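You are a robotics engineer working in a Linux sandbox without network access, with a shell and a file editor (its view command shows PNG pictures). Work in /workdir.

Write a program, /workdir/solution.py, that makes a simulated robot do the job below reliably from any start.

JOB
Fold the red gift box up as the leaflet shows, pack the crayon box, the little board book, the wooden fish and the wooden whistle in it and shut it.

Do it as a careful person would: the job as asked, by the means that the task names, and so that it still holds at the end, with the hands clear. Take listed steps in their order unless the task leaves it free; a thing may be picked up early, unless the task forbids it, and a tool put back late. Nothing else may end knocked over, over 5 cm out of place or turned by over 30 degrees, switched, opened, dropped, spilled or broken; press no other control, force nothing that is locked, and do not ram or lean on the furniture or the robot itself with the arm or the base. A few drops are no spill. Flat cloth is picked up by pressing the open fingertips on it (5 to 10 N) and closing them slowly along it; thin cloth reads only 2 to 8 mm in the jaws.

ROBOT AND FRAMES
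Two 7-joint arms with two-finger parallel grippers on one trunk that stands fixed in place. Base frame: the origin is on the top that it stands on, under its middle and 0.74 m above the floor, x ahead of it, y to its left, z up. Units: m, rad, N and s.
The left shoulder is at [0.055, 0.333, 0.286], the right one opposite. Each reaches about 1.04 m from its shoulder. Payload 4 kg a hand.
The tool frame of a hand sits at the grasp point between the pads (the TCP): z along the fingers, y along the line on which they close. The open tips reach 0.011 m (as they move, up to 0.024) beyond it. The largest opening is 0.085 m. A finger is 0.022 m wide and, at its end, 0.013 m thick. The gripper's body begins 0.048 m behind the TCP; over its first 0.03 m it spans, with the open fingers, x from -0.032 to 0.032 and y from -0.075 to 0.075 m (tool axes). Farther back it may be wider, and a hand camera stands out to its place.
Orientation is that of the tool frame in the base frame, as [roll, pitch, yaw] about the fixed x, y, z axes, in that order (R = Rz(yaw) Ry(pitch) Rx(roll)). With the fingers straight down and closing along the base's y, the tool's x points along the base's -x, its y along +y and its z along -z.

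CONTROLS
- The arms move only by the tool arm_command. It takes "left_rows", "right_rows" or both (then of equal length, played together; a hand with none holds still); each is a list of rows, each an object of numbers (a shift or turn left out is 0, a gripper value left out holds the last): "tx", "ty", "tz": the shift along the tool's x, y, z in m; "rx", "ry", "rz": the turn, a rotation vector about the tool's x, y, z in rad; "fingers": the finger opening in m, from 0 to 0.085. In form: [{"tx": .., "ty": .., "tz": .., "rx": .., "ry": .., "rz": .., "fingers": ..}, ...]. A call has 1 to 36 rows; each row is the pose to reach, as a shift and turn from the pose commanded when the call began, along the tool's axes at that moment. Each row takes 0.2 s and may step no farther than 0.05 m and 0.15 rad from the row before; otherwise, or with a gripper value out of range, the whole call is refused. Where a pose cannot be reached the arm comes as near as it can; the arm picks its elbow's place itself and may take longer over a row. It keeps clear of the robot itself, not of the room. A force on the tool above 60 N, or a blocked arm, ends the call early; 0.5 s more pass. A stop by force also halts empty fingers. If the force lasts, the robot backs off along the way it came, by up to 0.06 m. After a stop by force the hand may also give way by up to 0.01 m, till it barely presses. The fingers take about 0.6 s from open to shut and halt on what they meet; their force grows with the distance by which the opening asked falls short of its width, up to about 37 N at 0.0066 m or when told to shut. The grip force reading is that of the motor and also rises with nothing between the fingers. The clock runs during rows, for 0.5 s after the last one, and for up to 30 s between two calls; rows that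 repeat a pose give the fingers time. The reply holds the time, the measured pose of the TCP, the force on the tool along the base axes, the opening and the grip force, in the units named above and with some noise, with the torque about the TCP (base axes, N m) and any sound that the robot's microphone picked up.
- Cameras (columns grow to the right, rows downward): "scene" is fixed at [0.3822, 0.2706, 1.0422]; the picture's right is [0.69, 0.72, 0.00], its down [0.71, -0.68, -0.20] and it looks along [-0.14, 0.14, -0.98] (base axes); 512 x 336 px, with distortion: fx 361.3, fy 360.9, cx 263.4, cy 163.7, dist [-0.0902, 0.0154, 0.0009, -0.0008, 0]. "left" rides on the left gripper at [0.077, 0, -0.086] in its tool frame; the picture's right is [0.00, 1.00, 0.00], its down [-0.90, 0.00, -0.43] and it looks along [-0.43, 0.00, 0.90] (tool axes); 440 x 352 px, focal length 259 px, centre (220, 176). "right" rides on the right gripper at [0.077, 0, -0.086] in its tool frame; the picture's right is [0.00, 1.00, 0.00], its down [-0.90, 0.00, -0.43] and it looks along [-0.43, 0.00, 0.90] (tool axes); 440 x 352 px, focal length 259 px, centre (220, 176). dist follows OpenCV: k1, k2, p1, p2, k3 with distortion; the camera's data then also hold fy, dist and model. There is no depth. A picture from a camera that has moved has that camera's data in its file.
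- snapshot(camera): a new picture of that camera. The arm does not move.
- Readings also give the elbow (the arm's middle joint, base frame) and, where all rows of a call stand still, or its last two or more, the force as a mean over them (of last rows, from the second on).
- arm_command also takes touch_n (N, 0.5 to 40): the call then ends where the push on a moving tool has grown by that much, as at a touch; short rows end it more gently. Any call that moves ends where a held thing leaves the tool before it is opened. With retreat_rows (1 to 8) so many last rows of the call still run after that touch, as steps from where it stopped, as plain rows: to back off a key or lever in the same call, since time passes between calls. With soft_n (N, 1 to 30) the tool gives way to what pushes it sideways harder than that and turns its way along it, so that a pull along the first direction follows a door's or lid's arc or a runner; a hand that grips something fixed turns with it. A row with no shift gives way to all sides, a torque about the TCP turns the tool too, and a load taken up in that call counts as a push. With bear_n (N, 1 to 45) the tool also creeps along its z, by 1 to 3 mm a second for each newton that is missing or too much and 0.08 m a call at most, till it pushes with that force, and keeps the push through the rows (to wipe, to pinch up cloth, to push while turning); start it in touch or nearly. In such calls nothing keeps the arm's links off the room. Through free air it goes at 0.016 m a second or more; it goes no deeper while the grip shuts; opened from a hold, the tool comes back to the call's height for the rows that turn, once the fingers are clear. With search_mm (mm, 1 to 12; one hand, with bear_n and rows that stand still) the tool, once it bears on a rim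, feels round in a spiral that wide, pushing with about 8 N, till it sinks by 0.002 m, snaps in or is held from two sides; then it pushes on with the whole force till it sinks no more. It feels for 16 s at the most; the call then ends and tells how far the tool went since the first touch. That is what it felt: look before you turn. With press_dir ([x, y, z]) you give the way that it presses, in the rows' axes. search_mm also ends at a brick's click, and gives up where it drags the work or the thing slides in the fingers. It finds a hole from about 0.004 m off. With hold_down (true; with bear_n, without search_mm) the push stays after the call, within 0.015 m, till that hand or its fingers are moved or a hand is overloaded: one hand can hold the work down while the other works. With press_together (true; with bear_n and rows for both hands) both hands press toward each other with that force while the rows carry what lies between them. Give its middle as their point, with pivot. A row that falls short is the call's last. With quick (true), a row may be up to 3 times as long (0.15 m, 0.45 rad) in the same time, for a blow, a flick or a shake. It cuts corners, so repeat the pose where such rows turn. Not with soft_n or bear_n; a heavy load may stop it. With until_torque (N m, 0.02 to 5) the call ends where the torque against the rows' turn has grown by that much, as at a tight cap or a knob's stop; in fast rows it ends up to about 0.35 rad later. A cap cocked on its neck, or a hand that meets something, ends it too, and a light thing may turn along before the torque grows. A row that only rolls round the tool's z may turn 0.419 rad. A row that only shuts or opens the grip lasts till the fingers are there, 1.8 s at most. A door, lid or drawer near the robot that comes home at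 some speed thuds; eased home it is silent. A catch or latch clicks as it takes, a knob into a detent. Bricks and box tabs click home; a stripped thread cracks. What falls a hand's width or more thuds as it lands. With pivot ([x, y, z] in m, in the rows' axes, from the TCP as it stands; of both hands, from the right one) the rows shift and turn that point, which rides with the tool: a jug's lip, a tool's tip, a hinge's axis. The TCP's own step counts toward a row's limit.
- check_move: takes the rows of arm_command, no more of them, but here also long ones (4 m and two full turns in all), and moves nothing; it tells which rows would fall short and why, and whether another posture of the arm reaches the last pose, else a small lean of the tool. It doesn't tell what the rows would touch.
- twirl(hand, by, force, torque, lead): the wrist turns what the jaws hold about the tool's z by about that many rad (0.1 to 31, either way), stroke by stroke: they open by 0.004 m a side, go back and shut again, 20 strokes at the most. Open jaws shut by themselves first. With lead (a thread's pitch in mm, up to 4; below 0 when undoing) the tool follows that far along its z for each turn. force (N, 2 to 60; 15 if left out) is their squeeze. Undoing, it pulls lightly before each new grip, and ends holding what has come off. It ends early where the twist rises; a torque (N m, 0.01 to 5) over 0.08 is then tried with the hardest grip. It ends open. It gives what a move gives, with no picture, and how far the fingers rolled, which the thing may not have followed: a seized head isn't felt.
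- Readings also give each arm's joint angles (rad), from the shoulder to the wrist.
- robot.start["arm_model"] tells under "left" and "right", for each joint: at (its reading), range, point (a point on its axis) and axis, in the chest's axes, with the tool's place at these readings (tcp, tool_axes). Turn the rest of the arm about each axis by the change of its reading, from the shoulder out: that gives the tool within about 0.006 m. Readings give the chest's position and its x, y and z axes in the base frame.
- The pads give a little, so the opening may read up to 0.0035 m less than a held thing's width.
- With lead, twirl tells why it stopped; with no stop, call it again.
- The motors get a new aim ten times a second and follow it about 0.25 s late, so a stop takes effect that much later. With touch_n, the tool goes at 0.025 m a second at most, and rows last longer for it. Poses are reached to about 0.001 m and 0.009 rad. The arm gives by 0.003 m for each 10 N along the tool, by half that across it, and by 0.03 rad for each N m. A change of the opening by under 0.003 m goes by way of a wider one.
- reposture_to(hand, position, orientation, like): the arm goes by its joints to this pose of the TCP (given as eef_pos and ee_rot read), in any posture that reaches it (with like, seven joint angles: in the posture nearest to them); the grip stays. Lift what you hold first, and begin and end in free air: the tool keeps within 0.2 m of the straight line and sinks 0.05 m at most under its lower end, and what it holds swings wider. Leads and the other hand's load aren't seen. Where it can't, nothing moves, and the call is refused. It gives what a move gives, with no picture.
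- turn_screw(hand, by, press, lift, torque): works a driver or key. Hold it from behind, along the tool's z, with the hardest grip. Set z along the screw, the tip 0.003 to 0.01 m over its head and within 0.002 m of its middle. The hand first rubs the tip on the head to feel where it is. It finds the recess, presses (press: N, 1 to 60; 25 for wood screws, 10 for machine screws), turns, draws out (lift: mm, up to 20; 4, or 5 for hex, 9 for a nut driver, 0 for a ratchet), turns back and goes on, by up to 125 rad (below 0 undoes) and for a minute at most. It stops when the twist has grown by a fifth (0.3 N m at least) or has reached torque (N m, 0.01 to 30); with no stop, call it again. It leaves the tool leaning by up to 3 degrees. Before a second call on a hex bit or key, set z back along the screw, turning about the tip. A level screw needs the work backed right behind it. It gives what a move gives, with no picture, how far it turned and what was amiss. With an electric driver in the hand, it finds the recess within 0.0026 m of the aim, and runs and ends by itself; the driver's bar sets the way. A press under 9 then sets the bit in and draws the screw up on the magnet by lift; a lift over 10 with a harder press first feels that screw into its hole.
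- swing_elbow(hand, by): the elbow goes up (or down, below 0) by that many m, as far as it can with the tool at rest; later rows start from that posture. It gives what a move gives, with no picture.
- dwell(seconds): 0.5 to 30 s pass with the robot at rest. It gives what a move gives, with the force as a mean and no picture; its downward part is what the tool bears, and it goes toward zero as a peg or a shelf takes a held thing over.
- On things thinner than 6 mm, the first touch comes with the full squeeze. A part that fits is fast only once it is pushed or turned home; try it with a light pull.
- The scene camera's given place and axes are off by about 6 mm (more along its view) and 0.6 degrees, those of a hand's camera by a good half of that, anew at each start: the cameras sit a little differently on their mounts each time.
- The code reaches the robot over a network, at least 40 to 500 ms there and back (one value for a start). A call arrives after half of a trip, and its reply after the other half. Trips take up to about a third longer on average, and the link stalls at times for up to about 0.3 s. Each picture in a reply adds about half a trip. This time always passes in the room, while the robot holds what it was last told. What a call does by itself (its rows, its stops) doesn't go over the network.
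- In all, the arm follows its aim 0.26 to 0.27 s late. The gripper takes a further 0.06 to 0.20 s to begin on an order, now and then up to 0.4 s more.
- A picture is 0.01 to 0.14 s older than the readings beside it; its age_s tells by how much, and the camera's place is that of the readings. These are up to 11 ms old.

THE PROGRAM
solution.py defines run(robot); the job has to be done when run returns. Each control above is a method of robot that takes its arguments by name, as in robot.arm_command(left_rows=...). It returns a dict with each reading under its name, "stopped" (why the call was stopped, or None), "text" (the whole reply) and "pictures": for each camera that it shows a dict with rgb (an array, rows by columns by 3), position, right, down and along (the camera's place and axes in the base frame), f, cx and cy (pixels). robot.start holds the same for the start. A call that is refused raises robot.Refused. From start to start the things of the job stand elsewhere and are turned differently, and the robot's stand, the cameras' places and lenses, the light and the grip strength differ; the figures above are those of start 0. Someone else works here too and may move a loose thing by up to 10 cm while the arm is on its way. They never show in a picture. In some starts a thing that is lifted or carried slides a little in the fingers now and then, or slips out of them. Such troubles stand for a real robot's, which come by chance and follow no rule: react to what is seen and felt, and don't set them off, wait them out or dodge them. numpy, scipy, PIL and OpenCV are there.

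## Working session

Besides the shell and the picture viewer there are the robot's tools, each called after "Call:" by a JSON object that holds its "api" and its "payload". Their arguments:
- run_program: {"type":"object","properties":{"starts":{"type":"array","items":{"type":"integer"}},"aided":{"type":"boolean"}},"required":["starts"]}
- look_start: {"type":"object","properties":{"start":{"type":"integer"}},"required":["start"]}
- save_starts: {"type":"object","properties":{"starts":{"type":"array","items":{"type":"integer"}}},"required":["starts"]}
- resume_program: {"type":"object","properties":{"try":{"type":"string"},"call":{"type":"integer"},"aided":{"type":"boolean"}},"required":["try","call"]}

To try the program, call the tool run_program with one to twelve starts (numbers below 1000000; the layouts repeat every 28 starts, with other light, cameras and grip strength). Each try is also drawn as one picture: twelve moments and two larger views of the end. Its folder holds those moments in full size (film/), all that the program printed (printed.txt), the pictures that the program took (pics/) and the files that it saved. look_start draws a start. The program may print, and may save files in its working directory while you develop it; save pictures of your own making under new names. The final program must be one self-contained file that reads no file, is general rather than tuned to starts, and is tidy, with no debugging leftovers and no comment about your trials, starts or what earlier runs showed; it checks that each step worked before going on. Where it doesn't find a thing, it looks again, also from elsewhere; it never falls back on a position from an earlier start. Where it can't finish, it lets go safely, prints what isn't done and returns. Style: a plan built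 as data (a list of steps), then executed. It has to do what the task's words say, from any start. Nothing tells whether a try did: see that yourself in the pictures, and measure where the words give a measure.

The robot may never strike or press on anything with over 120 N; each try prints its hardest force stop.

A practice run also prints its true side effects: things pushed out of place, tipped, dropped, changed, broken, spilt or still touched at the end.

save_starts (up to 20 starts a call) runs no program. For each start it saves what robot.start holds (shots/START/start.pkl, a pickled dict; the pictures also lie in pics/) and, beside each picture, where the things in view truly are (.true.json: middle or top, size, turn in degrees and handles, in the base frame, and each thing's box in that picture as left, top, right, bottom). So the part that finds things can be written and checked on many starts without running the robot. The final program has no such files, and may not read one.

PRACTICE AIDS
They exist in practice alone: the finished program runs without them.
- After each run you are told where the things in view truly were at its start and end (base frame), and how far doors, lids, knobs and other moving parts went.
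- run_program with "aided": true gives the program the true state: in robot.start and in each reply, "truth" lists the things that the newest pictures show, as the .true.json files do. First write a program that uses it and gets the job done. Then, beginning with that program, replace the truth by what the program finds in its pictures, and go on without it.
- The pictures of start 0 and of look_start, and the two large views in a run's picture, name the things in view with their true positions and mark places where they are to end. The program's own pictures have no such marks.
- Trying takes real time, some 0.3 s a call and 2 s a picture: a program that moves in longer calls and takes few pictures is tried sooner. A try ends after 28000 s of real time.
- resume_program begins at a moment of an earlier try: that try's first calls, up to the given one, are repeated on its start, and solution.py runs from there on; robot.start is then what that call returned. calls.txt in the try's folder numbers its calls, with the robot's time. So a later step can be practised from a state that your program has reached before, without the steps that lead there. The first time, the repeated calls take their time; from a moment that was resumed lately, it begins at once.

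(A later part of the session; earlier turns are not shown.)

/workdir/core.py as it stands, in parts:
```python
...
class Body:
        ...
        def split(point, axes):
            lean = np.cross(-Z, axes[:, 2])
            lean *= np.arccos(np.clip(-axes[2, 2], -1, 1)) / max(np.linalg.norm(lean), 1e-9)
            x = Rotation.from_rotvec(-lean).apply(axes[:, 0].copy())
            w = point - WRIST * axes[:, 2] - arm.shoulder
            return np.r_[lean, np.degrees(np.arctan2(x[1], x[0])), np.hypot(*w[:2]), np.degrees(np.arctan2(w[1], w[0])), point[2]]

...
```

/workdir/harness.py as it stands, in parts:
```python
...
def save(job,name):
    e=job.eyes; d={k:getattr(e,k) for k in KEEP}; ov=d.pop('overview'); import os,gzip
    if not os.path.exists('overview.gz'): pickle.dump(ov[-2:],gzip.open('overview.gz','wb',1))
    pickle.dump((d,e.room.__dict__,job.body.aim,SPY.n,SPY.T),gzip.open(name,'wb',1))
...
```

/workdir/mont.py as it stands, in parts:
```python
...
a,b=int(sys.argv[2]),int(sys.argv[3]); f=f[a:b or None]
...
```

```bash
cd /workdir && ls runs/083_start145/pics | tr '\n' ' ' | tail -c 1500; echo; cat > mont2.py <<'E'
import sys,glob
from PIL import Image
f=sorted(glob.glob(f'/workdir/runs/{sys.argv[1]}/pics/*.png'),key=lambda n:int(n.split('/')[-1].split('_')[0]))
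f=[f[int(k)] for k in sys.argv[2:]]
print([n.split('/')[-1] for n in f])
W=Image.new('RGB',(440*3,352*((len(f)+2)//3)))
for k,n in enumerate(f): W.paste(Image.open(n),(440*(k%3),352*(k//3)))
W.save('/workdir/v/a.png')
E
grep -c snapshot runs/083_start145/calls.txt; grep snapshot runs/083_start145/calls.txt | awk '{print NR": "$1}' | tail -32 | tr '\n' ' '
```

```text
_right.png 458_right.json 458_right.png 460_left.json 460_left.png 468_left.json 468_left.png 475_right.json 475_right.png 478_right.json 478_right.png 482_left.json 482_left.png 485_left.json 485_left.png 487_left.json 487_left.png 495_left.json 495_left.png 502_right.json 502_right.png 506_right.json 506_right.png 509_left.json 509_left.png 513_right.json 513_right.png 523_right.json 523_right.png 525_left.json 525_left.png 528_right.json 528_right.png 552_left.json 552_left.png 554_right.json 554_right.png 558_left.json 558_left.png 567_left.json 567_left.png 569_right.json 569_right.png 571_left.json 571_left.png 593_left.json 593_left.png 597_right.json 597_right.png 601_left.json 601_left.png 610_left.json 610_left.png 612_left.json 612_left.png 616_right.json 616_right.png 640_left.json 640_left.png 642_left.json 642_left.png 646_right.json 646_right.png 655_right.json 655_right.png 658_left.json 658_left.png 677_right.json 677_right.png 679_left.json 679_left.png 681_right.json 681_right.png 683_left.json 683_left.png 702_right.json 702_right.png 705_left.json 705_left.png 710_right.json 710_right.png 713_left.json 713_left.png 732_right.json 732_right.png 734_left.json 734_left.png 739_right.json 739_right.png 745_right.json 745_right.png 762_right.json 762_right.png 766_right.json 766_right.png 769_right.json 769_right.png 771_right.json 771_right.png 773_right.json 773_right.png 781_right.json 781_right.png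 784_right.json 784_right.png 786_right.json 786_right.png 
122
91: 517 92: 538 93: 542 94: 545 95: 554 96: 556 97: 560 98: 583 99: 585 100: 589 101: 598 102: 601 103: 619 104: 621 105: 623 106: 625 107: 643 108: 646 109: 651 110: 654 111: 672 112: 674 113: 679 114: 685 115: 701 116: 705 117: 708 118: 710 119: 712 120: 720 121: 723 122: 725 
```

```bash
cd /workdir && python mont2.py 083_start145 -32 -31 -28 -27 -25 -24 -23 -22 -21 -20 -19 -18
```

```text
['571_left.png', '593_left.png', '610_left.png', '612_left.png', '640_left.png', '642_left.png', '646_right.png', '655_right.png', '658_left.png', '677_right.png', '679_left.png', '681_right.png']
```

View /workdir/v/a.png

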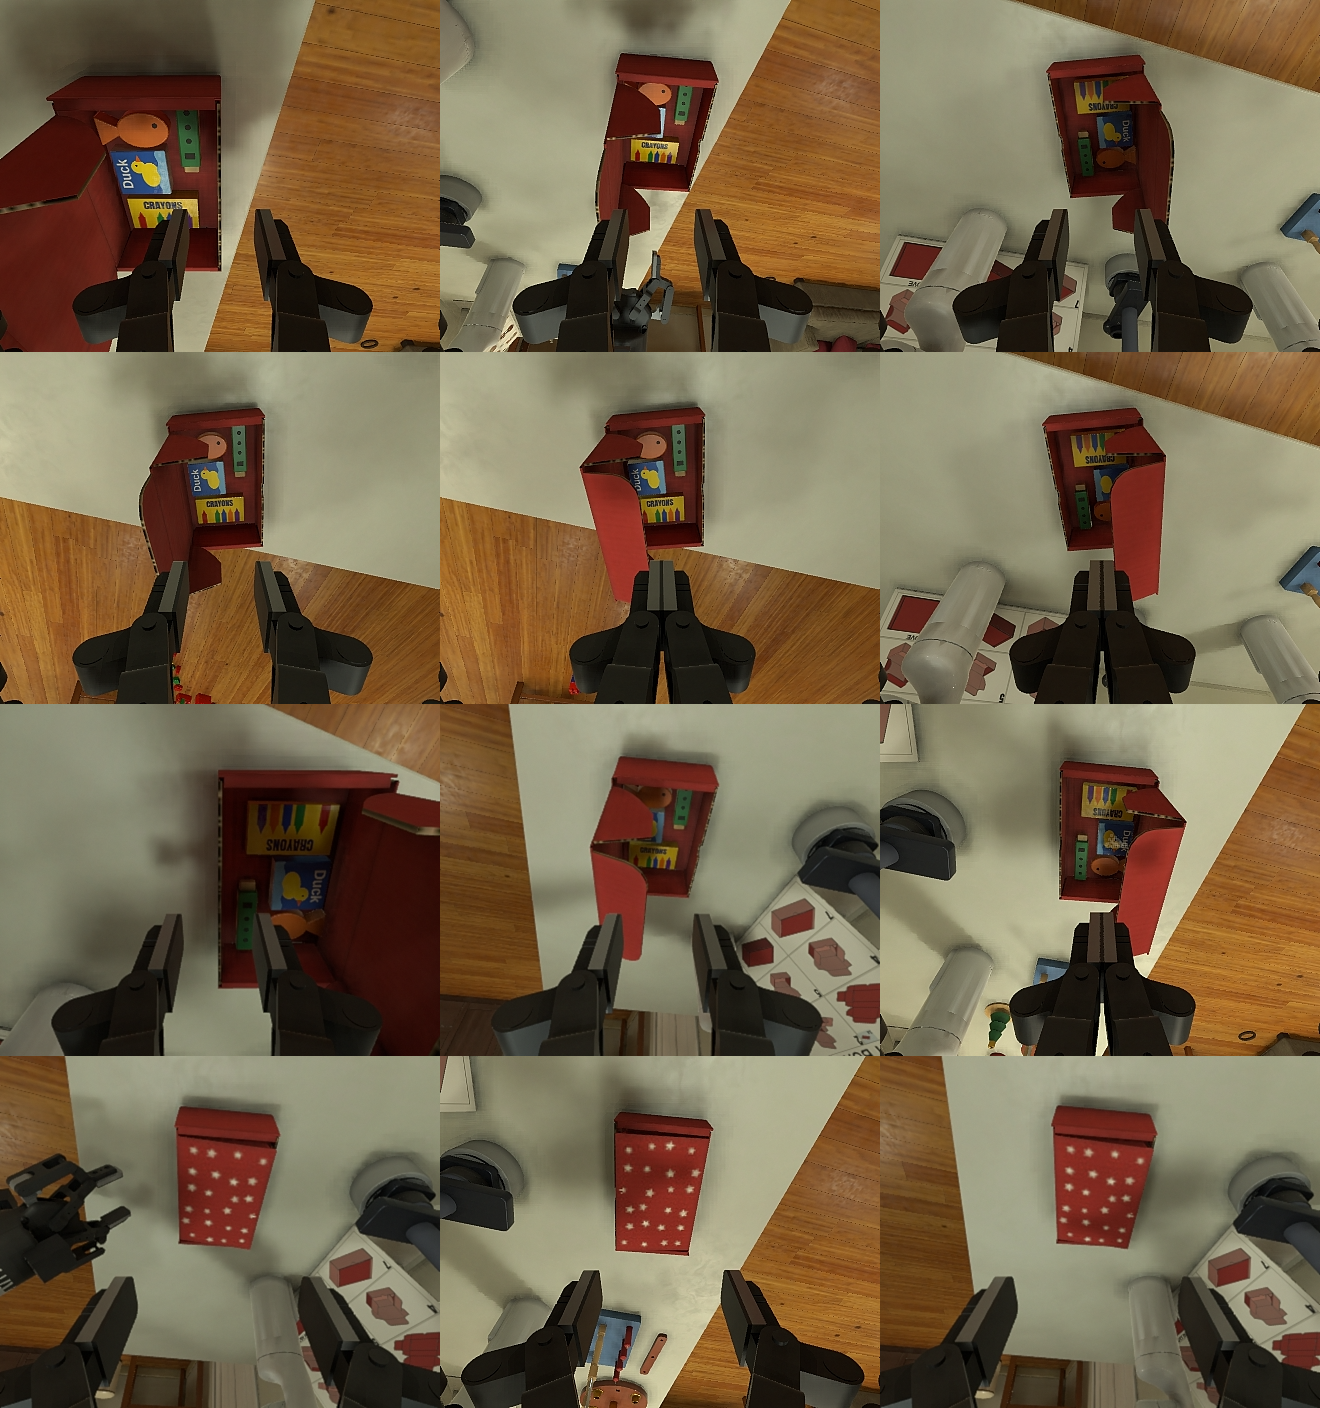

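```bash
cd /workdir; python mont.py 083_start162 3 19 && python - <<'E'
from PIL import Image
im=Image.open('/workdir/v/a.png'); im.resize((im.width*3//4,im.height*3//4)).save('/workdir/v/a.png')
E
cat parts/5_sight.py
```

```text
['005_left.png', '008_left.png', '010_left.png', '013_left.png', '015_left.png', '017_right.png', '020_right.png', '022_right.png', '025_right.png', '027_right.png', '034_left.png', '037_left.png', '039_left.png', '042_left.png', '044_left.png', '046_right.png']
# ------------------------------------------------------------------------------------------------ seeing
LENS_DOUBT = vec(0.004, 0.004, 0.005, 0.008, 0.008, 0.008, 0.02)  # a hand camera's shift, turn (rad) and scale
LEAST_ANGLE = -35  # no crease rests farther backward


def disk(radius):
    return cv2.getStructuringElement(cv2.MORPH_ELLIPSE, (2 * radius + 1, 2 * radius + 1))


def morph(mask, operation, radius):
    return cv2.morphologyEx(mask.astype(np.uint8), operation, disk(radius)) > 0


class Picture:
    """A hand camera's picture, its pixels sorted by what they show."""

    def __init__(self, data, lens, robot_balls, robot_radii):
        self.lens, self.position, self.f = lens, vec(*data["position"]), data["f"]
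        self.axes, self.centre = np.array([data["right"], data["down"], data["along"]]).T, vec(data["cx"], data["cy"])
        rgb = cv2.GaussianBlur(np.float32(data["rgb"]), (0, 0), 0.7) + 4
        tint = rgb / rgb.mean(-1, keepdims=True)
        pale = (np.ptp(tint, axis=-1) < 0.3) & (rgb.mean(-1) > 70)
        if pale.mean() > 0.03:
            rgb /= np.median(tint[pale], 0).astype(np.float32)
        self.hue, self.saturation, value = np.moveaxis(cv2.cvtColor(rgb, cv2.COLOR_RGB2HSV), -1, 0)
        self.seen = ~self.robot_mask((value < 62) & (self.saturation < 0.35), robot_balls, robot_radii)
        self.floor = self.coloured((14, 45))
        self.plain = (self.saturation < 0.2) & (cv2.morphologyEx(np.log(value), cv2.MORPH_GRADIENT, disk(1)) < 0.13)
        self.red = (rgb[..., 0] - 2 * rgb[..., 1] + rgb[..., 2]) / rgb.sum(-1) > 0.17
        self.gay = morph(morph((self.saturation > 0.22) & ~self.red, cv2.MORPH_OPEN, 1), cv2.MORPH_CLOSE, 4)
        gaps, _ = ndimage.label(~self.red)
        self.card = self.red | (np.bincount(gaps.ravel()) < 500)[gaps]
        beyond = ndimage.distance_transform_edt(~self.card) - ndimage.distance_transform_edt(self.card)
        self.beyond = cv2.GaussianBlur(beyond - 0.5 * np.sign(beyond), (0, 0), 0.8)

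    def robot_mask(self, dark, balls, radii):
        dark[:int(self.centre[1])] = False
        mask = morph(morph(dark, cv2.MORPH_OPEN, 2), cv2.MORPH_DILATE, 9).astype(np.uint8)
        ring = np.array([heading(angle) for angle in range(0, 360, 30)])
        for ball, radius in zip(balls, radii):
            sight = unit(ball - self.position)
            if (ball - self.position) @ self.axes[:, 2] > 1.5 * radius:
                side = unit(np.cross(sight, self.axes[:, 1]))
                outline = self.pixels(ball + 1.15 * radius * ring @ np.array([side, np.cross(sight, side), sight]))
                cv2.fillConvexPoly(mask, np.int32(outline), 1)
        return mask > 0

    def coloured(self, hues):
        return (self.hue > hues[0]) & (self.hue < hues[1]) & (self.saturation > 0.27)

    def pixels(self, points):
        local = ((points - self.position) @ self.axes - self.lens[:3]) @ matrix(self.lens[3:6])
        return self.centre + self.f * (1 + self.lens[6]) * local[..., :2] / np.maximum(local[..., 2:], 1e-3)

    def at(self, image, pixels):
        """A mask's values at pixels, and False outside the picture."""
        column, row = np.moveaxis(np.round(pixels).astype(int), -1, 0)
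        inside = (column >= 2) & (column < image.shape[1] - 2) & (row >= 2) & (row < image.shape[0] - 2)
        return image[row * inside, column * inside] & inside

    def faces(self, place, angles):
        """Each panel's turn and shift in the base frame, for the one of its two faces that this picture shows."""
        faces = {}
        for name, (R, p) in folded(angles).items():
            R, p = place.R @ R, place.point(p)
            faces[name] = R, p + THICK * R[:, 2] * ((self.position - p) @ R[:, 2] > 0)
        return faces

    def silhouette(self, faces):
        mask = np.zeros(self.card.shape, np.uint8)
        for name, (R, p) in faces.items():
            cv2.fillPoly(mask, [np.int32(np.clip(self.pixels(CARD[name].outline @ R.T + p), -4000, 4000) * 16)], 1, shift=4)
        return mask > 0

    def contour(self, place, angles):
        """For each panel, the points of its rim that lie on the card's silhouette and in plain view."""
        faces = self.faces(place, angles)
        outside = ~morph(self.silhouette(faces), cv2.MORPH_CLOSE, 2) & self.seen
        chosen = {}
        for name, (R, p) in faces.items():
            points, normals = RIMS[name]
            pixels = self.pixels(points @ R.T + p)
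            outward = unit(self.pixels((points + 0.001 * normals) @ R.T + p) - pixels)
            chosen[name] = points[self.at(self.seen, pixels - 3 * outward) & self.at(outside, pixels + 2.5 * outward)]
        return chosen

    def errors(self, place, angles, contour):
        """How many pixels the contour's points lie beyond the red that the picture shows."""
        points = np.concatenate([contour[name] @ R.T + p for name, (R, p) in self.faces(place, angles).items()])
        return ndimage.map_coordinates(self.beyond, self.pixels(points).T[::-1], order=1, mode="nearest")


def share(pictures, points, masks):
    """At each point, the share of the pictures with it in view in which it lies on the mask; and their number."""
    hits, views = np.zeros(points.shape[:-1]), np.zeros(points.shape[:-1])
    for picture, mask in zip(pictures, masks):
        pixels = picture.pixels(points)
        hits += picture.at(mask & picture.seen, pixels)
        views += picture.at(picture.seen, pixels)
    return hits / np.maximum(views, 1), views


def search_card(pictures, near, radius, angles):
    """The place within a radius of a point at which the card covers the most red and the least else."""
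    steps = np.arange(-radius, radius + 0.001, 0.02)
    places = np.array([(near[0] + x, near[1] + y, yaw) for x in steps for y in steps for yaw in range(0, 360, 10)])
    red, views = share(pictures, at_places(places, card_points(angles, rims=False)[::2]), [p.card for p in pictures])
    return Place(*places[np.argmax(((red - 0.4) * (views > 0)).sum(1))])


def fit_card(pictures, place, angles, doubts, lenses=(), place_doubt=0.05):
    """Bring the card's silhouette onto the pictures by its place, the angles in doubt and any lenses given.

    Gives the place, the angles and the share of the silhouette that then lies on an edge of the red.
    """
    first = np.r_[place.numbers, [angles.get(name, 0.0) for name in doubts], np.ravel(lenses)]
    doubt = np.r_[place_doubt, place_doubt, 400 * place_doubt, list(doubts.values()), np.tile(LENS_DOUBT, len(lenses))]

    def unpack(offsets):
        numbers = first + offsets * doubt
        for lens, values in zip(lenses, numbers[3 + len(doubts):].reshape(-1, 7)):
            lens[:] = values
        return Place(*numbers[:3]), {**angles, **dict(zip(doubts, np.maximum(numbers[3:], LEAST_ANGLE)))}

    def errors(offsets):
        state = unpack(offsets)
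        return np.concatenate([picture.errors(*state, contour) for picture, contour in zip(pictures, contours)])

    offsets = np.zeros(len(first))
    for scale in (14, 10, 7, 5, 3.5, 2.5, 2, 1.5, 1.2, 1, 1):
        state = unpack(offsets)
        contours = [picture.contour(*state) for picture in pictures]
        error = errors(offsets)
        slope = np.array([(errors(offsets + step) - error) / 0.01 for step in 0.01 * np.eye(len(first))]).T
        weight = 0.25 / scale / (1 + (error / (1.5 * scale)) ** 2) ** 2
        offsets -= np.linalg.solve(slope.T * weight @ slope + np.eye(len(first)), slope.T * weight @ error + offsets)
    error = errors(offsets)
    return *unpack(offsets), (np.abs(error) < 2.5).sum() / max(len(error), 25)


def mismatch(pictures, place, angles):
    """How many pixels are red and not the card's, or the card's and not red."""
    return sum(morph((picture.silhouette(picture.faces(place, angles)) != picture.card) & picture.seen, cv2.MORPH_OPEN, 1).sum()
               for picture in pictures)


def grid(low, high, cell, z=0.0):
    """The points (rows along x, columns along y, 3) of a level grid."""
    xs, ys = (np.arange(low[k], high[k], cell) for k in (0, 1))
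    return np.stack(np.broadcast_arrays(xs[:, None], ys[None], z), -1)


def stamp(outline, yaw, cell, half):
    """A flat outline, turned, as a mask of 2 * half + 1 cells each way."""
    mask = np.zeros((2 * half + 1, 2 * half + 1), np.uint8)
    corners = (outline @ turn(Z, yaw).T)[:, 1::-1] / cell + half
    return cv2.fillPoly(mask, [np.int32(np.round(corners * 16))], 1, shift=4) > 0


def search_toy(pictures, masks, colours, name, points, handicap, turn_step):
    """The place on a grid at which a toy's outline best fills the masks and the masks of its colour; and how well.

    The grid lies under the toy. A point of it is filled where the masks cover it both there and at the toy's top.
    """
    cell, top = points[1, 0, 0] - points[0, 0, 0], points + (TOY_HEIGHT - 0.001) * Z
    colour = np.float32(share(pictures, top, colours)[0])
    filled = np.float32(np.minimum(share(pictures, top, masks)[0], share(pictures, points + 0.001 * Z, masks)[0]))
    best = -np.inf, None
    for yaw in range(0, 360, turn_step):
        inside = stamp(TOYS[name].outline, yaw, cell, int(0.06 / cell))
        ring = morph(inside, cv2.MORPH_DILATE, max(2, round(0.005 / cell))) & ~inside
        kernel = np.float32(inside / inside.sum() - ring / ring.sum())
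        own, solid = (cv2.filter2D(image, -1, kernel, borderType=cv2.BORDER_CONSTANT) for image in (colour, filled))
        score = np.minimum(0.25 * own + 0.75 * solid, 3 * own) - handicap
        if score.max() > best[0]:
            best = score.max(), Place(*points.reshape(-1, 3)[np.argmax(score), :2], yaw)
    return best[::-1]
```

View /workdir/v/a.png

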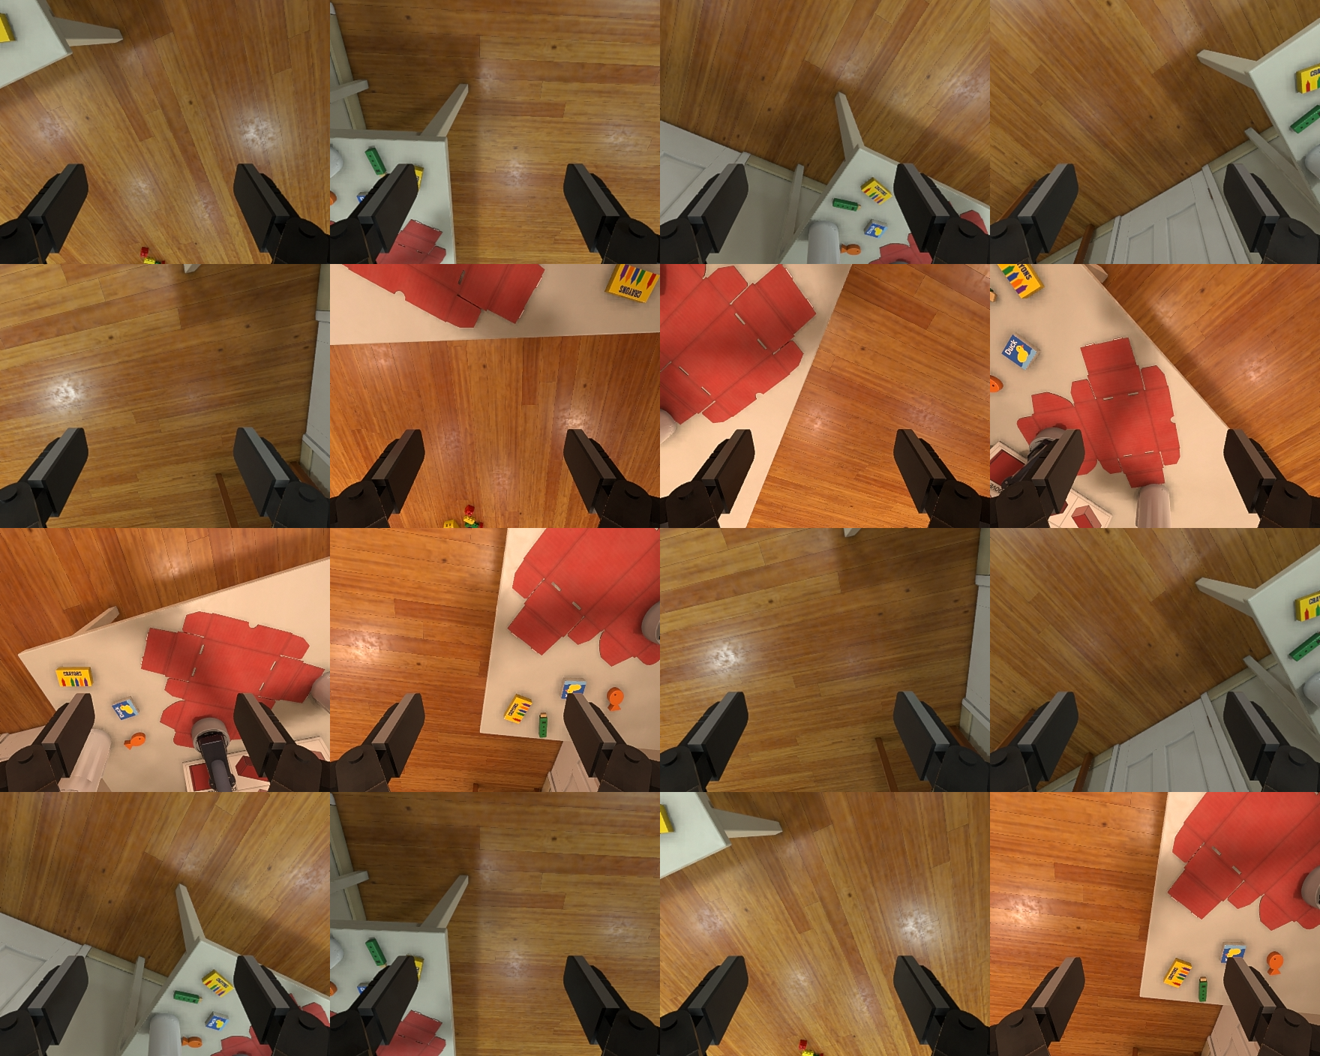

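```bash
cd /workdir && cat > t20.py <<'E'
import sys,glob,json,cv2,numpy as np
np.set_printoptions(precision=2,suppress=True,linewidth=200)
from PIL import Image
rows=[]
dirs=sorted(glob.glob('runs/08[0-3]_*'))+sorted(glob.glob('shots/*'))
for d in dirs:
  for h in ('left','right'):
    fs=sorted(glob.glob(f'{d}/pics/*_{h}.png'))[:12]
    T=[];F=[]
    for f in fs:
        rgb=cv2.GaussianBlur(np.float32(np.array(Image.open(f).convert('RGB'))),(0,0),0.7)+4
        tint=rgb/rgb.mean(-1,keepdims=True)
        low=rgb[290:]; dark=(low.mean(-1)<np.percentile(low.mean(-1),15))
        fin=low[dark].mean(0); fin/=fin.mean()
        F.append(fin)
        t=tint/fin
        pale=(np.ptp(t,axis=-1)<0.3)&(rgb.mean(-1)>70)
        if pale.mean()>0.1: T.append(np.median(tint[pale],0))
    if T: rows.append((np.ptp(np.median(T,0)),d,h,np.median(T,0),np.median(F,0),np.std(F,0),np.median(T,0)/np.median(F,0)))
rows.sort(key=lambda r:-r[0])
print(len(rows))
for r in rows[:22]+rows[-4:]: print('%.2f'%r[0],*r[1:])
R=np.array([r[-1] for r in rows]); print(R.mean(0),R.std(0),R.min(0),R.max(0))
R=np.array([r[3] for r in rows]); print(R.mean(0),R.std(0),R.min(0),R.max(0))
E
python t20.py
```

```text
138
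0.60 shots/22 left [1.29 1.02 0.69] [1.23 1.05 0.73] [0. 0. 0.] [1.05 0.97 0.95]
0.46 runs/083_start162 right [1.23 0.99 0.77] [1.37 0.95 0.68] [0.03 0.   0.03] [0.9  1.04 1.14]
0.36 shots/27 left [1.16 1.03 0.8 ] [1.24 1.02 0.73] [0. 0. 0.] [0.93 1.01 1.09]
0.34 runs/082_start126 left [1.15 1.03 0.81] [1.23 1.03 0.74] [0.07 0.02 0.05] [0.94 1.   1.1 ]
0.32 shots/305 left [1.14 1.05 0.82] [1.18 1.04 0.78] [0. 0. 0.] [0.97 1.   1.06]
0.27 shots/26 right [1.11 1.05 0.83] [1.14 1.04 0.82] [0. 0. 0.] [0.97 1.01 1.02]
0.26 runs/083_start145 left [1.1  1.06 0.84] [1.24 1.04 0.71] [0.06 0.03 0.03] [0.88 1.03 1.17]
0.26 runs/082_start121 right [1.1  1.06 0.84] [1.18 1.05 0.77] [0.04 0.01 0.03] [0.93 1.02 1.09]
0.26 shots/286 right [1.11 1.04 0.85] [1.2  1.02 0.79] [0. 0. 0.] [0.92 1.02 1.08]
0.25 shots/6 right [1.1  1.06 0.85] [1.15 1.03 0.82] [0. 0. 0.] [0.95 1.02 1.04]
0.25 runs/083_start164 right [1.11 1.03 0.86] [1.22 1.01 0.77] [0.04 0.01 0.03] [0.91 1.02 1.12]
0.23 runs/081_start82 right [1.09 1.05 0.86] [1.16 1.04 0.8 ] [0.04 0.01 0.04] [0.94 1.01 1.08]
0.23 shots/27 right [1.08 1.06 0.86] [1.2  1.04 0.76] [0. 0. 0.] [0.9  1.02 1.13]
0.23 runs/082_start131 left [1.1  1.05 0.87] [1.2  1.04 0.77] [0.05 0.02 0.04] [0.91 1.01 1.13]
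0.22 shots/304 left [1.09 1.05 0.86] [1.19 1.05 0.75] [0. 0. 0.] [0.91 1.   1.15]
0.22 runs/080_start49 left [1.09 1.05 0.86] [1.15 1.03 0.81] [0.02 0.01 0.02] [0.94 1.01 1.06]
0.22 runs/081_start65 right [1.09 1.04 0.87] [1.2  1.01 0.78] [0.03 0.01 0.02] [0.91 1.02 1.11]
0.22 shots/22 right [1.08 1.05 0.86] [1.19 1.03 0.77] [0. 0. 0.] [0.91 1.02 1.11]
0.22 shots/9 right [1.09 1.05 0.87] [1.2  1.05 0.75] [0. 0. 0.] [0.9  1.   1.15]
0.22 runs/082_start126 right [1.08 1.05 0.87] [1.21 1.03 0.77] [0.03 0.01 0.02] [0.9  1.02 1.13]
0.22 shots/334 right [1.08 1.05 0.86] [1.09 1.04 0.87] [0. 0. 0.] [0.99 1.01 0.99]
0.21 shots/6 left [1.08 1.05 0.86] [1.1  1.05 0.85] [0. 0. 0.] [0.98 1.   1.02]
0.11 runs/082_start112 left [1.03 1.04 0.93] [1.1  1.03 0.86] [0.04 0.01 0.03] [0.93 1.01 1.08]
0.10 runs/082_start137 right [1.03 1.04 0.93] [1.11 1.01 0.87] [0.03 0.01 0.03] [0.93 1.03 1.07]
0.10 runs/082_start112 right [1.03 1.04 0.94] [1.12 1.01 0.86] [0.04 0.01 0.03] [0.92 1.02 1.09]
0.08 shots/309 left [0.99 1.05 0.97] [1.06 1.04 0.89] [0. 0. 0.] [0.93 1.   1.08]
[0.93 1.01 1.08] [0.02 0.01 0.03] [0.88 0.97 0.95] [1.05 1.04 1.17]
[1.06 1.05 0.89] [0.04 0.01 0.04] [0.91 0.99 0.69] [1.29 1.07 1.03]
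```

View /workdir/runs/083_start146/film.png

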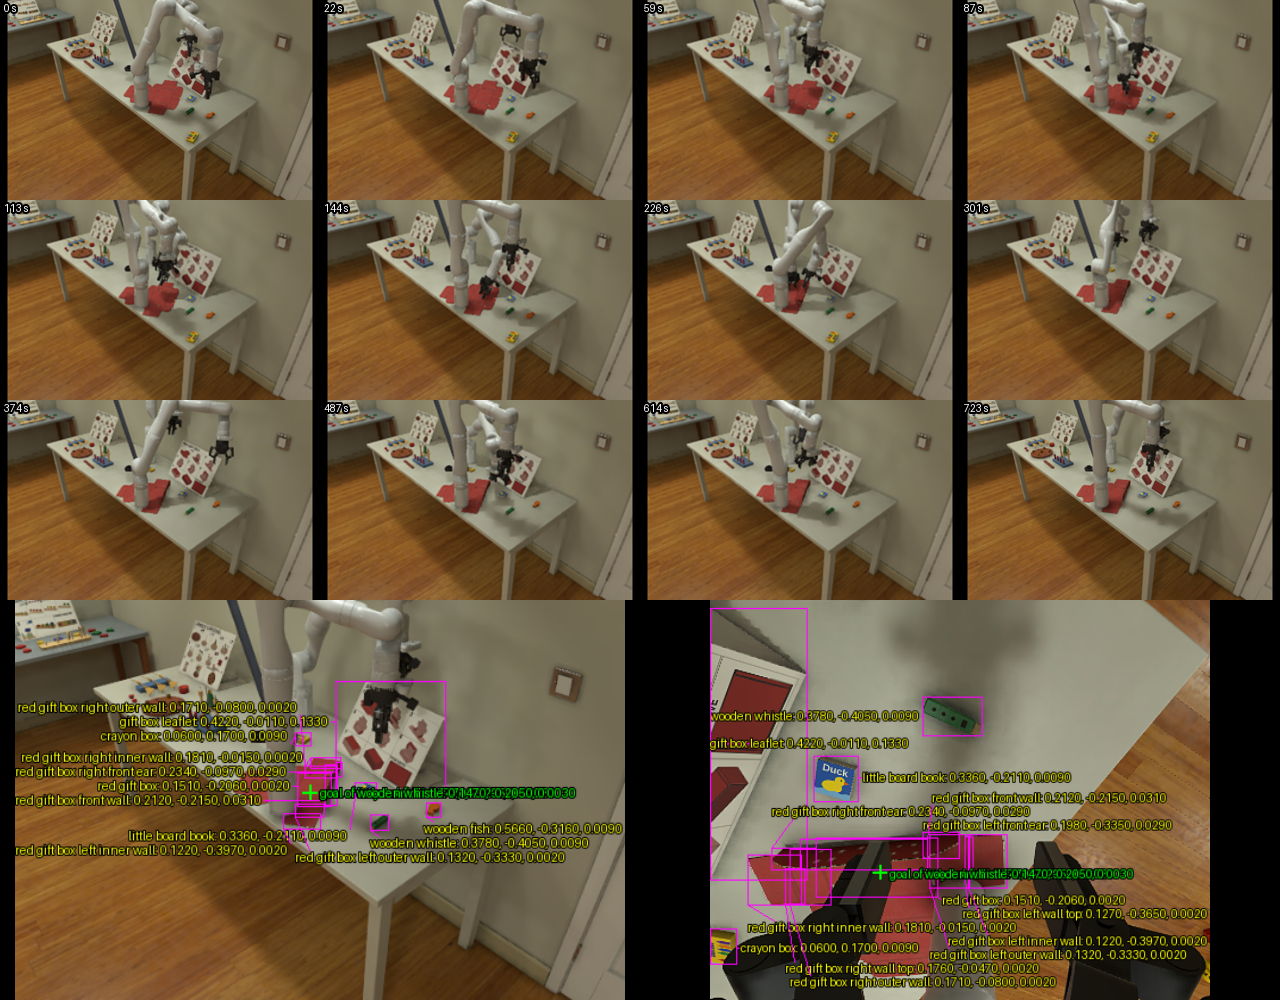

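```bash
cd /workdir && cat parts/4_body.py parts/3_arm.py
```

```text
# ------------------------------------------------------------------------------------------------ moving
STIFFNESS = 2500.0  # N for each m that the fingertips are pushed aside


class Body:
    """The two hands, moved along ways of poses in the base frame."""

    def __init__(self, robot):
        self.robot, self.last = robot, robot.start
        self.arm = {hand: Arm(robot.start, hand) for hand in HANDS}
        self.aim = {hand: self.pose(hand) for hand in HANDS}
        self.dice = np.random.default_rng(0)
        self.clicked = False

    def call(self, name, **arguments):
        try:
            reply = getattr(self.robot, name)(**arguments)
        except self.robot.Refused as refusal:
            raise Failed(f"{name} was refused: {refusal}")
        if "left_eef_pos" in reply:
            self.last = reply
        self.clicked |= "click" in reply["text"]
        return reply

    def pose(self, hand):
        R = Rotation.from_euler("xyz", self.last[hand + "_ee_rot"]).as_matrix()
        return Pose(vec(*self.last[hand + "_eef_pos"]), R, min(max(self.opening(hand), 0.0), OPEN))

    def force(self, hand):
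        return vec(*self.last[hand + "_contact_force"])

    def opening(self, hand):
        return self.last[hand + "_opening"]

    def balls(self, hand):
        return self.arm[hand].balls(*self.pose(hand)[:2], vec(*self.last[hand + "_elbow"]))

    def miss(self, hand, pose):
        now = self.pose(hand)
        return max(norm(now.p - pose.p), 0.1 * norm(rotvec(now.R.T @ pose.R)))

    def wait(self, seconds):
        self.call("dwell", seconds=float(seconds))

    def picture(self, hand):
        return self.call("snapshot", camera=hand)["pictures"][hand]

    def play(self, hand, poses, **options):
        """One call with a row for each pose. Gives why it was stopped, or None."""
        p, R, _ = self.aim[hand]
        names = ("tx", "ty", "tz", "rx", "ry", "rz", "fingers")
        rows = [dict(zip(names, map(float, [*(R.T @ (q - p)), *rotvec(R.T @ Q), opening]))) for q, Q, opening in poses]
        stopped = self.call("arm_command", **{hand + "_rows": rows}, **options)["stopped"]
        giving_way = norm(self.force(hand)) > 2.5 and self.miss(hand, poses[-1]) < 0.02 and not stopped and not options
        self.aim[hand] = poses[-1] if giving_way else opened(self.pose(hand), poses[-1].opening)
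        return stopped

    def move(self, hand, way, step=0.045, carrying=False):
        """Follow a way. The fingers leaving the card also stops a call; unless something is carried, go on then."""
        todo = densify([self.aim[hand], *way], step)
        for _ in range(30):
            todo = densify([self.aim[hand], todo[0]]) + todo[1:]
            part, todo = todo[:36], todo[36:]
            stopped = self.play(hand, part)
            if stopped and (carrying or "left the tool" not in stopped):
                raise Failed(f"the {hand} hand was stopped: {stopped}")
            if "out of reach" in self.last["text"] and self.miss(hand, part[-1]) > 0.003:
                raise Blocked(f"the {hand} hand fell short of its way")
            if stopped:
                todo = part[int(np.argmin([self.miss(hand, pose) for pose in part])):] + todo
            if not todo:
                return
        raise Failed(f"the {hand} hand kept being stopped")

    def grip(self, hand, opening):
        """Gives the opening at which the fingers came to rest."""
        self.play(hand, [opened(self.aim[hand], opening)])
        return self.opening(hand)

    def feel(self, hand, pose):
        """Go toward a pose until something is touched. Gives where that was, or None."""
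        touched = self.play(hand, densify([self.aim[hand], pose], 0.005)[:36], touch_n=4.0)
        return self.pose(hand) if touched else None

    def press(self, hand, pose, newtons):
        """Set the fingertips down at a pose and keep them pressed there, with no strain to the side."""
        self.move(hand, [shifted(pose, 0.004 * Z)])
        self.move(hand, [shifted(pose, -0.002 * Z)] * 2, step=0.004)
        sideways = 0 * Z
        for _ in range(3):
            self.play(hand, [shifted(self.aim[hand], sideways / STIFFNESS)] * 4, bear_n=newtons, hold_down=True,
                      press_dir=(pose.R.T @ -Z).tolist())
            sideways = self.force(hand) * (1, 1, 0)
            if norm(sideways) < 3:
                break
        if self.force(hand)[2] < 0.5 * newtons or self.miss(hand, pose) > 0.008:
            raise Failed("the holding hand did not come to bear on the card")

    def push(self, hand, start, end, newtons):
        """Push from one pose to another, and up to 3 mm beyond it till the push is so hard. Gives the shift beyond it."""
        toward, beyond = unit(end.p - start.p), 0.0
        self.move(hand, [start, end, end, end], 0.004)
        for _ in range(3):
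            lack = newtons + self.force(hand) @ toward
            if lack < 1 or beyond >= 0.003:
                break
            beyond = min(beyond + lack / STIFFNESS, 0.003)
            self.move(hand, [shifted(end, beyond * toward)] * 3)
        return beyond * toward

    def drag(self, hand, pose, by, newtons):
        """Feel down onto a thing at about a pose, press on it, draw the fingertips along and lift them."""
        self.move(hand, [raised(pose, 0.025)])
        touch = self.feel(hand, raised(pose, -0.006))
        if touch is None:
            raise Failed("there was nothing under the fingertips")
        touch = opened(touch, pose.opening)
        down = raised(touch, -newtons / STIFFNESS)
        down = shifted(down, self.push(hand, touch, down, newtons))
        self.move(hand, [shifted(down, by)], 0.005)
        self.move(hand, [drawn_back(shifted(down, by), 0.08)])

    def route(self, hand, goal, room, carrying):
        """The best of many ways through the air to a pose, or None where all of them touch something."""
        arm, standing = self.arm[hand], self.balls(other(hand))
        ends = np.array([arm.chart(self.aim[hand]), arm.chart(goal)])
        best = np.inf, None, False
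        centre, t = ends, np.linspace(0, 1, 12, endpoint=False)[:, None]
        for spread in (0.15, 0.6, 1.2, 0.4, 0.2):
            chance = self.dice.random((80, 2, 4))
            vias = centre + spread * self.dice.normal(size=(80, 2, 6)) * (0.15, 0.15, 0.6, 0.07, 0.3, 0.06) * chance[:, :1, 3:]
            if centre is ends:
                vias[..., :2] *= 1 - min(spread, 1) * chance[..., :1]
                vias[..., 3] += np.minimum(1.3 * spread * chance[:, :1, 2], 1) * (0.21 - ends[:, 3])
                vias[..., 5] = np.maximum(ends[:, 5], 0.38 * chance[:, :1, 1])
                vias[0] = ends
            corners = np.concatenate([np.tile(ends[0], (80, 1, 1)), vias, np.tile(ends[1], (80, 1, 1))], 1)
            lines = corners[:, :-1, None] + np.diff(corners, axis=1)[:, :, None] * t
            P, R = arm.charted(np.concatenate([lines.reshape(80, -1, 6), corners[:, -1:]], 1))
            slack, balls = arm.along(P, R)
            free = np.minimum.reduce([gap(balls, standing) - 0.005, arm.from_trunk(balls), room.clearance(balls)])
            near_ends = [free[:, [k]] + 0.3 * norm(balls - balls[:, [k]]) for k in (0, -1)]
            tight = np.maximum(np.minimum(0.04, np.minimum(*near_ends)) - free, 0).max((1, 2))
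            strained = np.maximum(np.minimum(0.5, slack[:, [0, -1]].min()) - slack, 0).max(1)
            cost = norm(np.diff(balls[:, :, [0, 1, 12]], axis=1)).mean(-1).sum(1) + 25 * tight + strained
            if carrying:
                cost += 10 * np.maximum(0.07 - room.inside(P), 0).mean(1) + P[..., 2].max(1)
            safe = (free > np.minimum(free[:, [0, -1]].min(1, keepdims=True), 0.004) - 0.004).all((1, 2))
            safe &= slack.min(1) > min(0.05, slack[:, [0, -1]].min()) - 0.01
            safe &= (P[..., 2].min(1) > ends[:, 5].min() - 0.004) | (not carrying)
            k = np.argmin(cost + 10 * ~safe)
            if cost[k] + 10 * ~safe[k] < best[0]:
                best = cost[k] + 10 * ~safe[k], [Pose(p, Q, goal.opening) for p, Q in zip(P[k], R[k])], safe[k]
                chosen, easy = vias[k], safe[k] and tight[k] < 0.004 and strained[k] < 0.1 and not carrying
            if easy:
                break
            centre = chosen if spread != 0.15 and (best[2] or spread > 1) else ends
        return best[1] if best[2] else None

    def raise_elbow(self, hand):
        """The ways are planned with the elbow on top and the upper arm untwisted, but both stray as the arm moves."""
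        pose = self.pose(hand)
        joints, top, _ = self.arm[hand].posture(pose.p, pose.R)
        if norm(top - self.last[hand + "_elbow"]) > 0.055:
            self.call("swing_elbow", hand=hand, by=float(top[2] - self.last[hand + "_elbow"][2] + 0.02))
        if abs(self.last[hand + "_joint angles"][2]) > 1.7 and pose.p[2] > 0.27:
            with suppress(Failed):
                self.call("reposture_to", hand=hand, position=pose.p.tolist(), orientation=list(self.last[hand + "_ee_rot"]),
                          like=(joints * self.arm[hand].senses).tolist())
            self.aim[hand] = opened(self.pose(hand), self.aim[hand].opening)

    def travel(self, hand, goal, room, carrying=False):
        if gap(self.arm[hand].along(*arrays([goal]))[1], self.balls(other(hand))).min() < -0.01:
            raise Blocked(f"the other arm is in the {hand} hand's way")
        for _ in range(3):
            if self.miss(hand, goal) > 0.012:
                self.raise_elbow(hand)
                way = self.route(hand, goal, room, carrying)
                with suppress(Blocked):
                    if way:
                        self.move(hand, thinned(way, 0.025, 0.09)[1:], carrying=carrying)
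                        self.raise_elbow(hand)
        if self.miss(hand, goal) > 0.012:
            raise Blocked(f"no free way for the {hand} hand")
        if self.miss(hand, goal) > 0.003 or self.aim[hand].opening != goal.opening:
            self.move(hand, [goal], carrying=carrying)


# ------------------------------------------------------------------------------------------------ the arms
UPPER_ARM, FOREARM, WRIST = 0.421, 0.3144, 0.3095
BASE_RADIUS = 0.06
HAND_BALLS = np.array([  # tool x, y, z and radius
    [0, 0, -0.005, 0.026], [0, 0.05, -0.02, 0.02], [0, -0.05, -0.02, 0.02], [0, 0.055, -0.055, 0.024],
    [0, -0.055, -0.055, 0.024], [0, 0.055, -0.085, 0.024], [0, -0.055, -0.085, 0.024], [0, 0, -0.075, 0.04],
    [0, 0, -0.12, 0.045], [0, 0, -0.17, 0.046], [0, 0, -0.22, 0.046], [0, 0, -0.27, 0.05], [0.077, 0, -0.1, 0.026],
    [0.06, 0.025, -0.165, 0.025], [0.06, -0.025, -0.165, 0.025], [-0.042, 0, -0.105, 0.026]])
FORE_BALLS, UPPER_BALLS = np.linspace(0, 1, 6), vec(0.85, 0.65, 0.45, 0.25)
RADII = np.r_[HAND_BALLS[:, 3], np.full(len(FORE_BALLS) + len(UPPER_BALLS), 0.056)]
STRAY = 0.035 * np.r_[np.zeros(len(HAND_BALLS)), FORE_BALLS, UPPER_BALLS]  # how far the balls may be from where they are planned
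OUTER = len(HAND_BALLS) + 3  # the balls of the hand, the wrist and half of the forearm


class Arm:
    """One arm with its elbow up: what it reaches and where its links then are."""

    def __init__(self, start, hand):
        model, chest = start["arm_model"][hand], np.array(start["chest axes"]).T
        foot, shoulder = (chest @ point + start["chest position"] for point in model["point"][:2])
        self.shoulder = vec(foot[0], foot[1], shoulder[2])
        self.limit = np.array(model["range"])[:, 1]
        self.senses = np.where(np.arange(7) % 2, 1.0, np.sign(model["axis"][0][2]))

    def posture(self, P, R):
        """Joint angles (rad), elbow and wrist for tool poses P (..., 3) and R (..., 3, 3)."""
        wrist = P - WRIST * R[..., 2]
        d, along = norm(wrist - self.shoulder), unit(wrist - self.shoulder)
        side = unit(np.cross(Z, along))
        c = np.clip((UPPER_ARM ** 2 + d ** 2 - FOREARM ** 2) / (2 * UPPER_ARM * d), -1, 1)[..., None]
        upper = c * along + np.sqrt(1 - c ** 2) * np.cross(along, side)
        elbow = self.shoulder + UPPER_ARM * upper
        fore, ahead = unit(wrist - elbow), np.cross(side, Z)
        M = np.stack([np.cross(side, fore), side, fore], -2) @ R
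        bend = (d ** 2 - UPPER_ARM ** 2 - FOREARM ** 2) / (2 * UPPER_ARM * FOREARM)
        joints = [np.arctan2(ahead[..., 1], ahead[..., 0]), np.arctan2((upper * ahead).sum(-1), upper[..., 2]), 0 * d,
                  np.arccos(np.clip(bend, -1, 1)), np.arctan2(M[..., 1, 2], M[..., 0, 2]),
                  np.arccos(np.clip(M[..., 2, 2], -1, 1)), np.arctan2(M[..., 2, 1], M[..., 2, 0])]
        return np.stack(joints, -1), elbow, wrist

    def balls(self, P, R, elbow):
        """The centres (..., n, 3) of the balls that cover the hand and the links."""
        wrist = P - WRIST * R[..., 2]
        links = [wrist + (elbow - wrist) * t for t in FORE_BALLS]
        links += [self.shoulder + (elbow - self.shoulder) * t for t in UPPER_BALLS]
        hand = P[..., None, :] + HAND_BALLS[:, :3] @ np.swapaxes(R, -1, -2)
        return np.concatenate([hand, np.stack(links, -2)], -2)

    def along(self, P, R):
        """At each pose of ways (..., n, 3): the slack (rad) to joint limits and singular postures, and the balls."""
        joints, elbow, _ = self.posture(P, R)
        slack = np.minimum((self.limit - np.abs(joints)).min(-1), np.minimum(joints[..., 3] - 0.3, joints[..., 5] - 0.1))
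        jump = np.abs(np.diff(joints, axis=-2, prepend=joints[..., :1, :])).max(-1)
        return np.where(jump > 3.2, -1.0, slack), self.balls(P, R, elbow)

    def from_trunk(self, balls):
        """How far each ball is from the pillar and from the bases of the arms."""
        def post(x, y, radius):
            return norm(balls[..., :2] - (x, y)) - RADII - radius
        own = post(*self.shoulder[:2], BASE_RADIUS)
        own[(np.arange(len(RADII)) >= OUTER) | (balls[..., 2] > 0.52)] = np.inf
        pillar = post(0, 0, np.interp(balls[..., 2], [0.15, 0.22], [0.05, 0.022]))
        return np.minimum.reduce([own, pillar, post(self.shoulder[0], -self.shoulder[1], BASE_RADIUS)])

    def chart(self, pose):
        """Six numbers in which straight lines suit the arm: the lean, the roll, and the wrist's place round the base."""
        joints, _, wrist = self.posture(pose.p, pose.R)
        local = matrix(-joints[0] * Z) @ pose.R
        lean = unit(np.cross(-Z, local[:, 2])) * np.arccos(np.clip(-local[2, 2], -1, 1))
        camera = matrix(-lean) @ local[:, 0]
        roll = np.arctan2(camera[1], camera[0])
        roll += 2 * np.pi * np.round((joints[6] - roll) / (2 * np.pi))
        return vec(lean[0], lean[1], roll, norm((wrist - self.shoulder)[:2]), joints[0], pose.p[2])

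    def charted(self, chart):
        """The tool poses for numbers (..., 6) of the chart."""
        swing = matrix(chart[..., 4:5] * Z)
        R = swing @ matrix(chart[..., :3] * vec(1, 1, 0)) @ matrix(chart[..., 2:3] * Z) @ tool(X)
        P = self.shoulder + chart[..., 3:4] * swing[..., 0] + WRIST * R[..., 2]
        P[..., 2] = chart[..., 5]
        return P, R


def gap(a, b, radii=RADII):
    """How far each ball (..., n, 3) of one arm is from the other arm's."""
    square = (a ** 2).sum(-1)[..., :, None] + (b ** 2).sum(-1)[..., None, :] - 2 * a @ np.swapaxes(b, -1, -2)
    return (np.sqrt(np.maximum(square, 0)) - radii).min(-1) - radii
```

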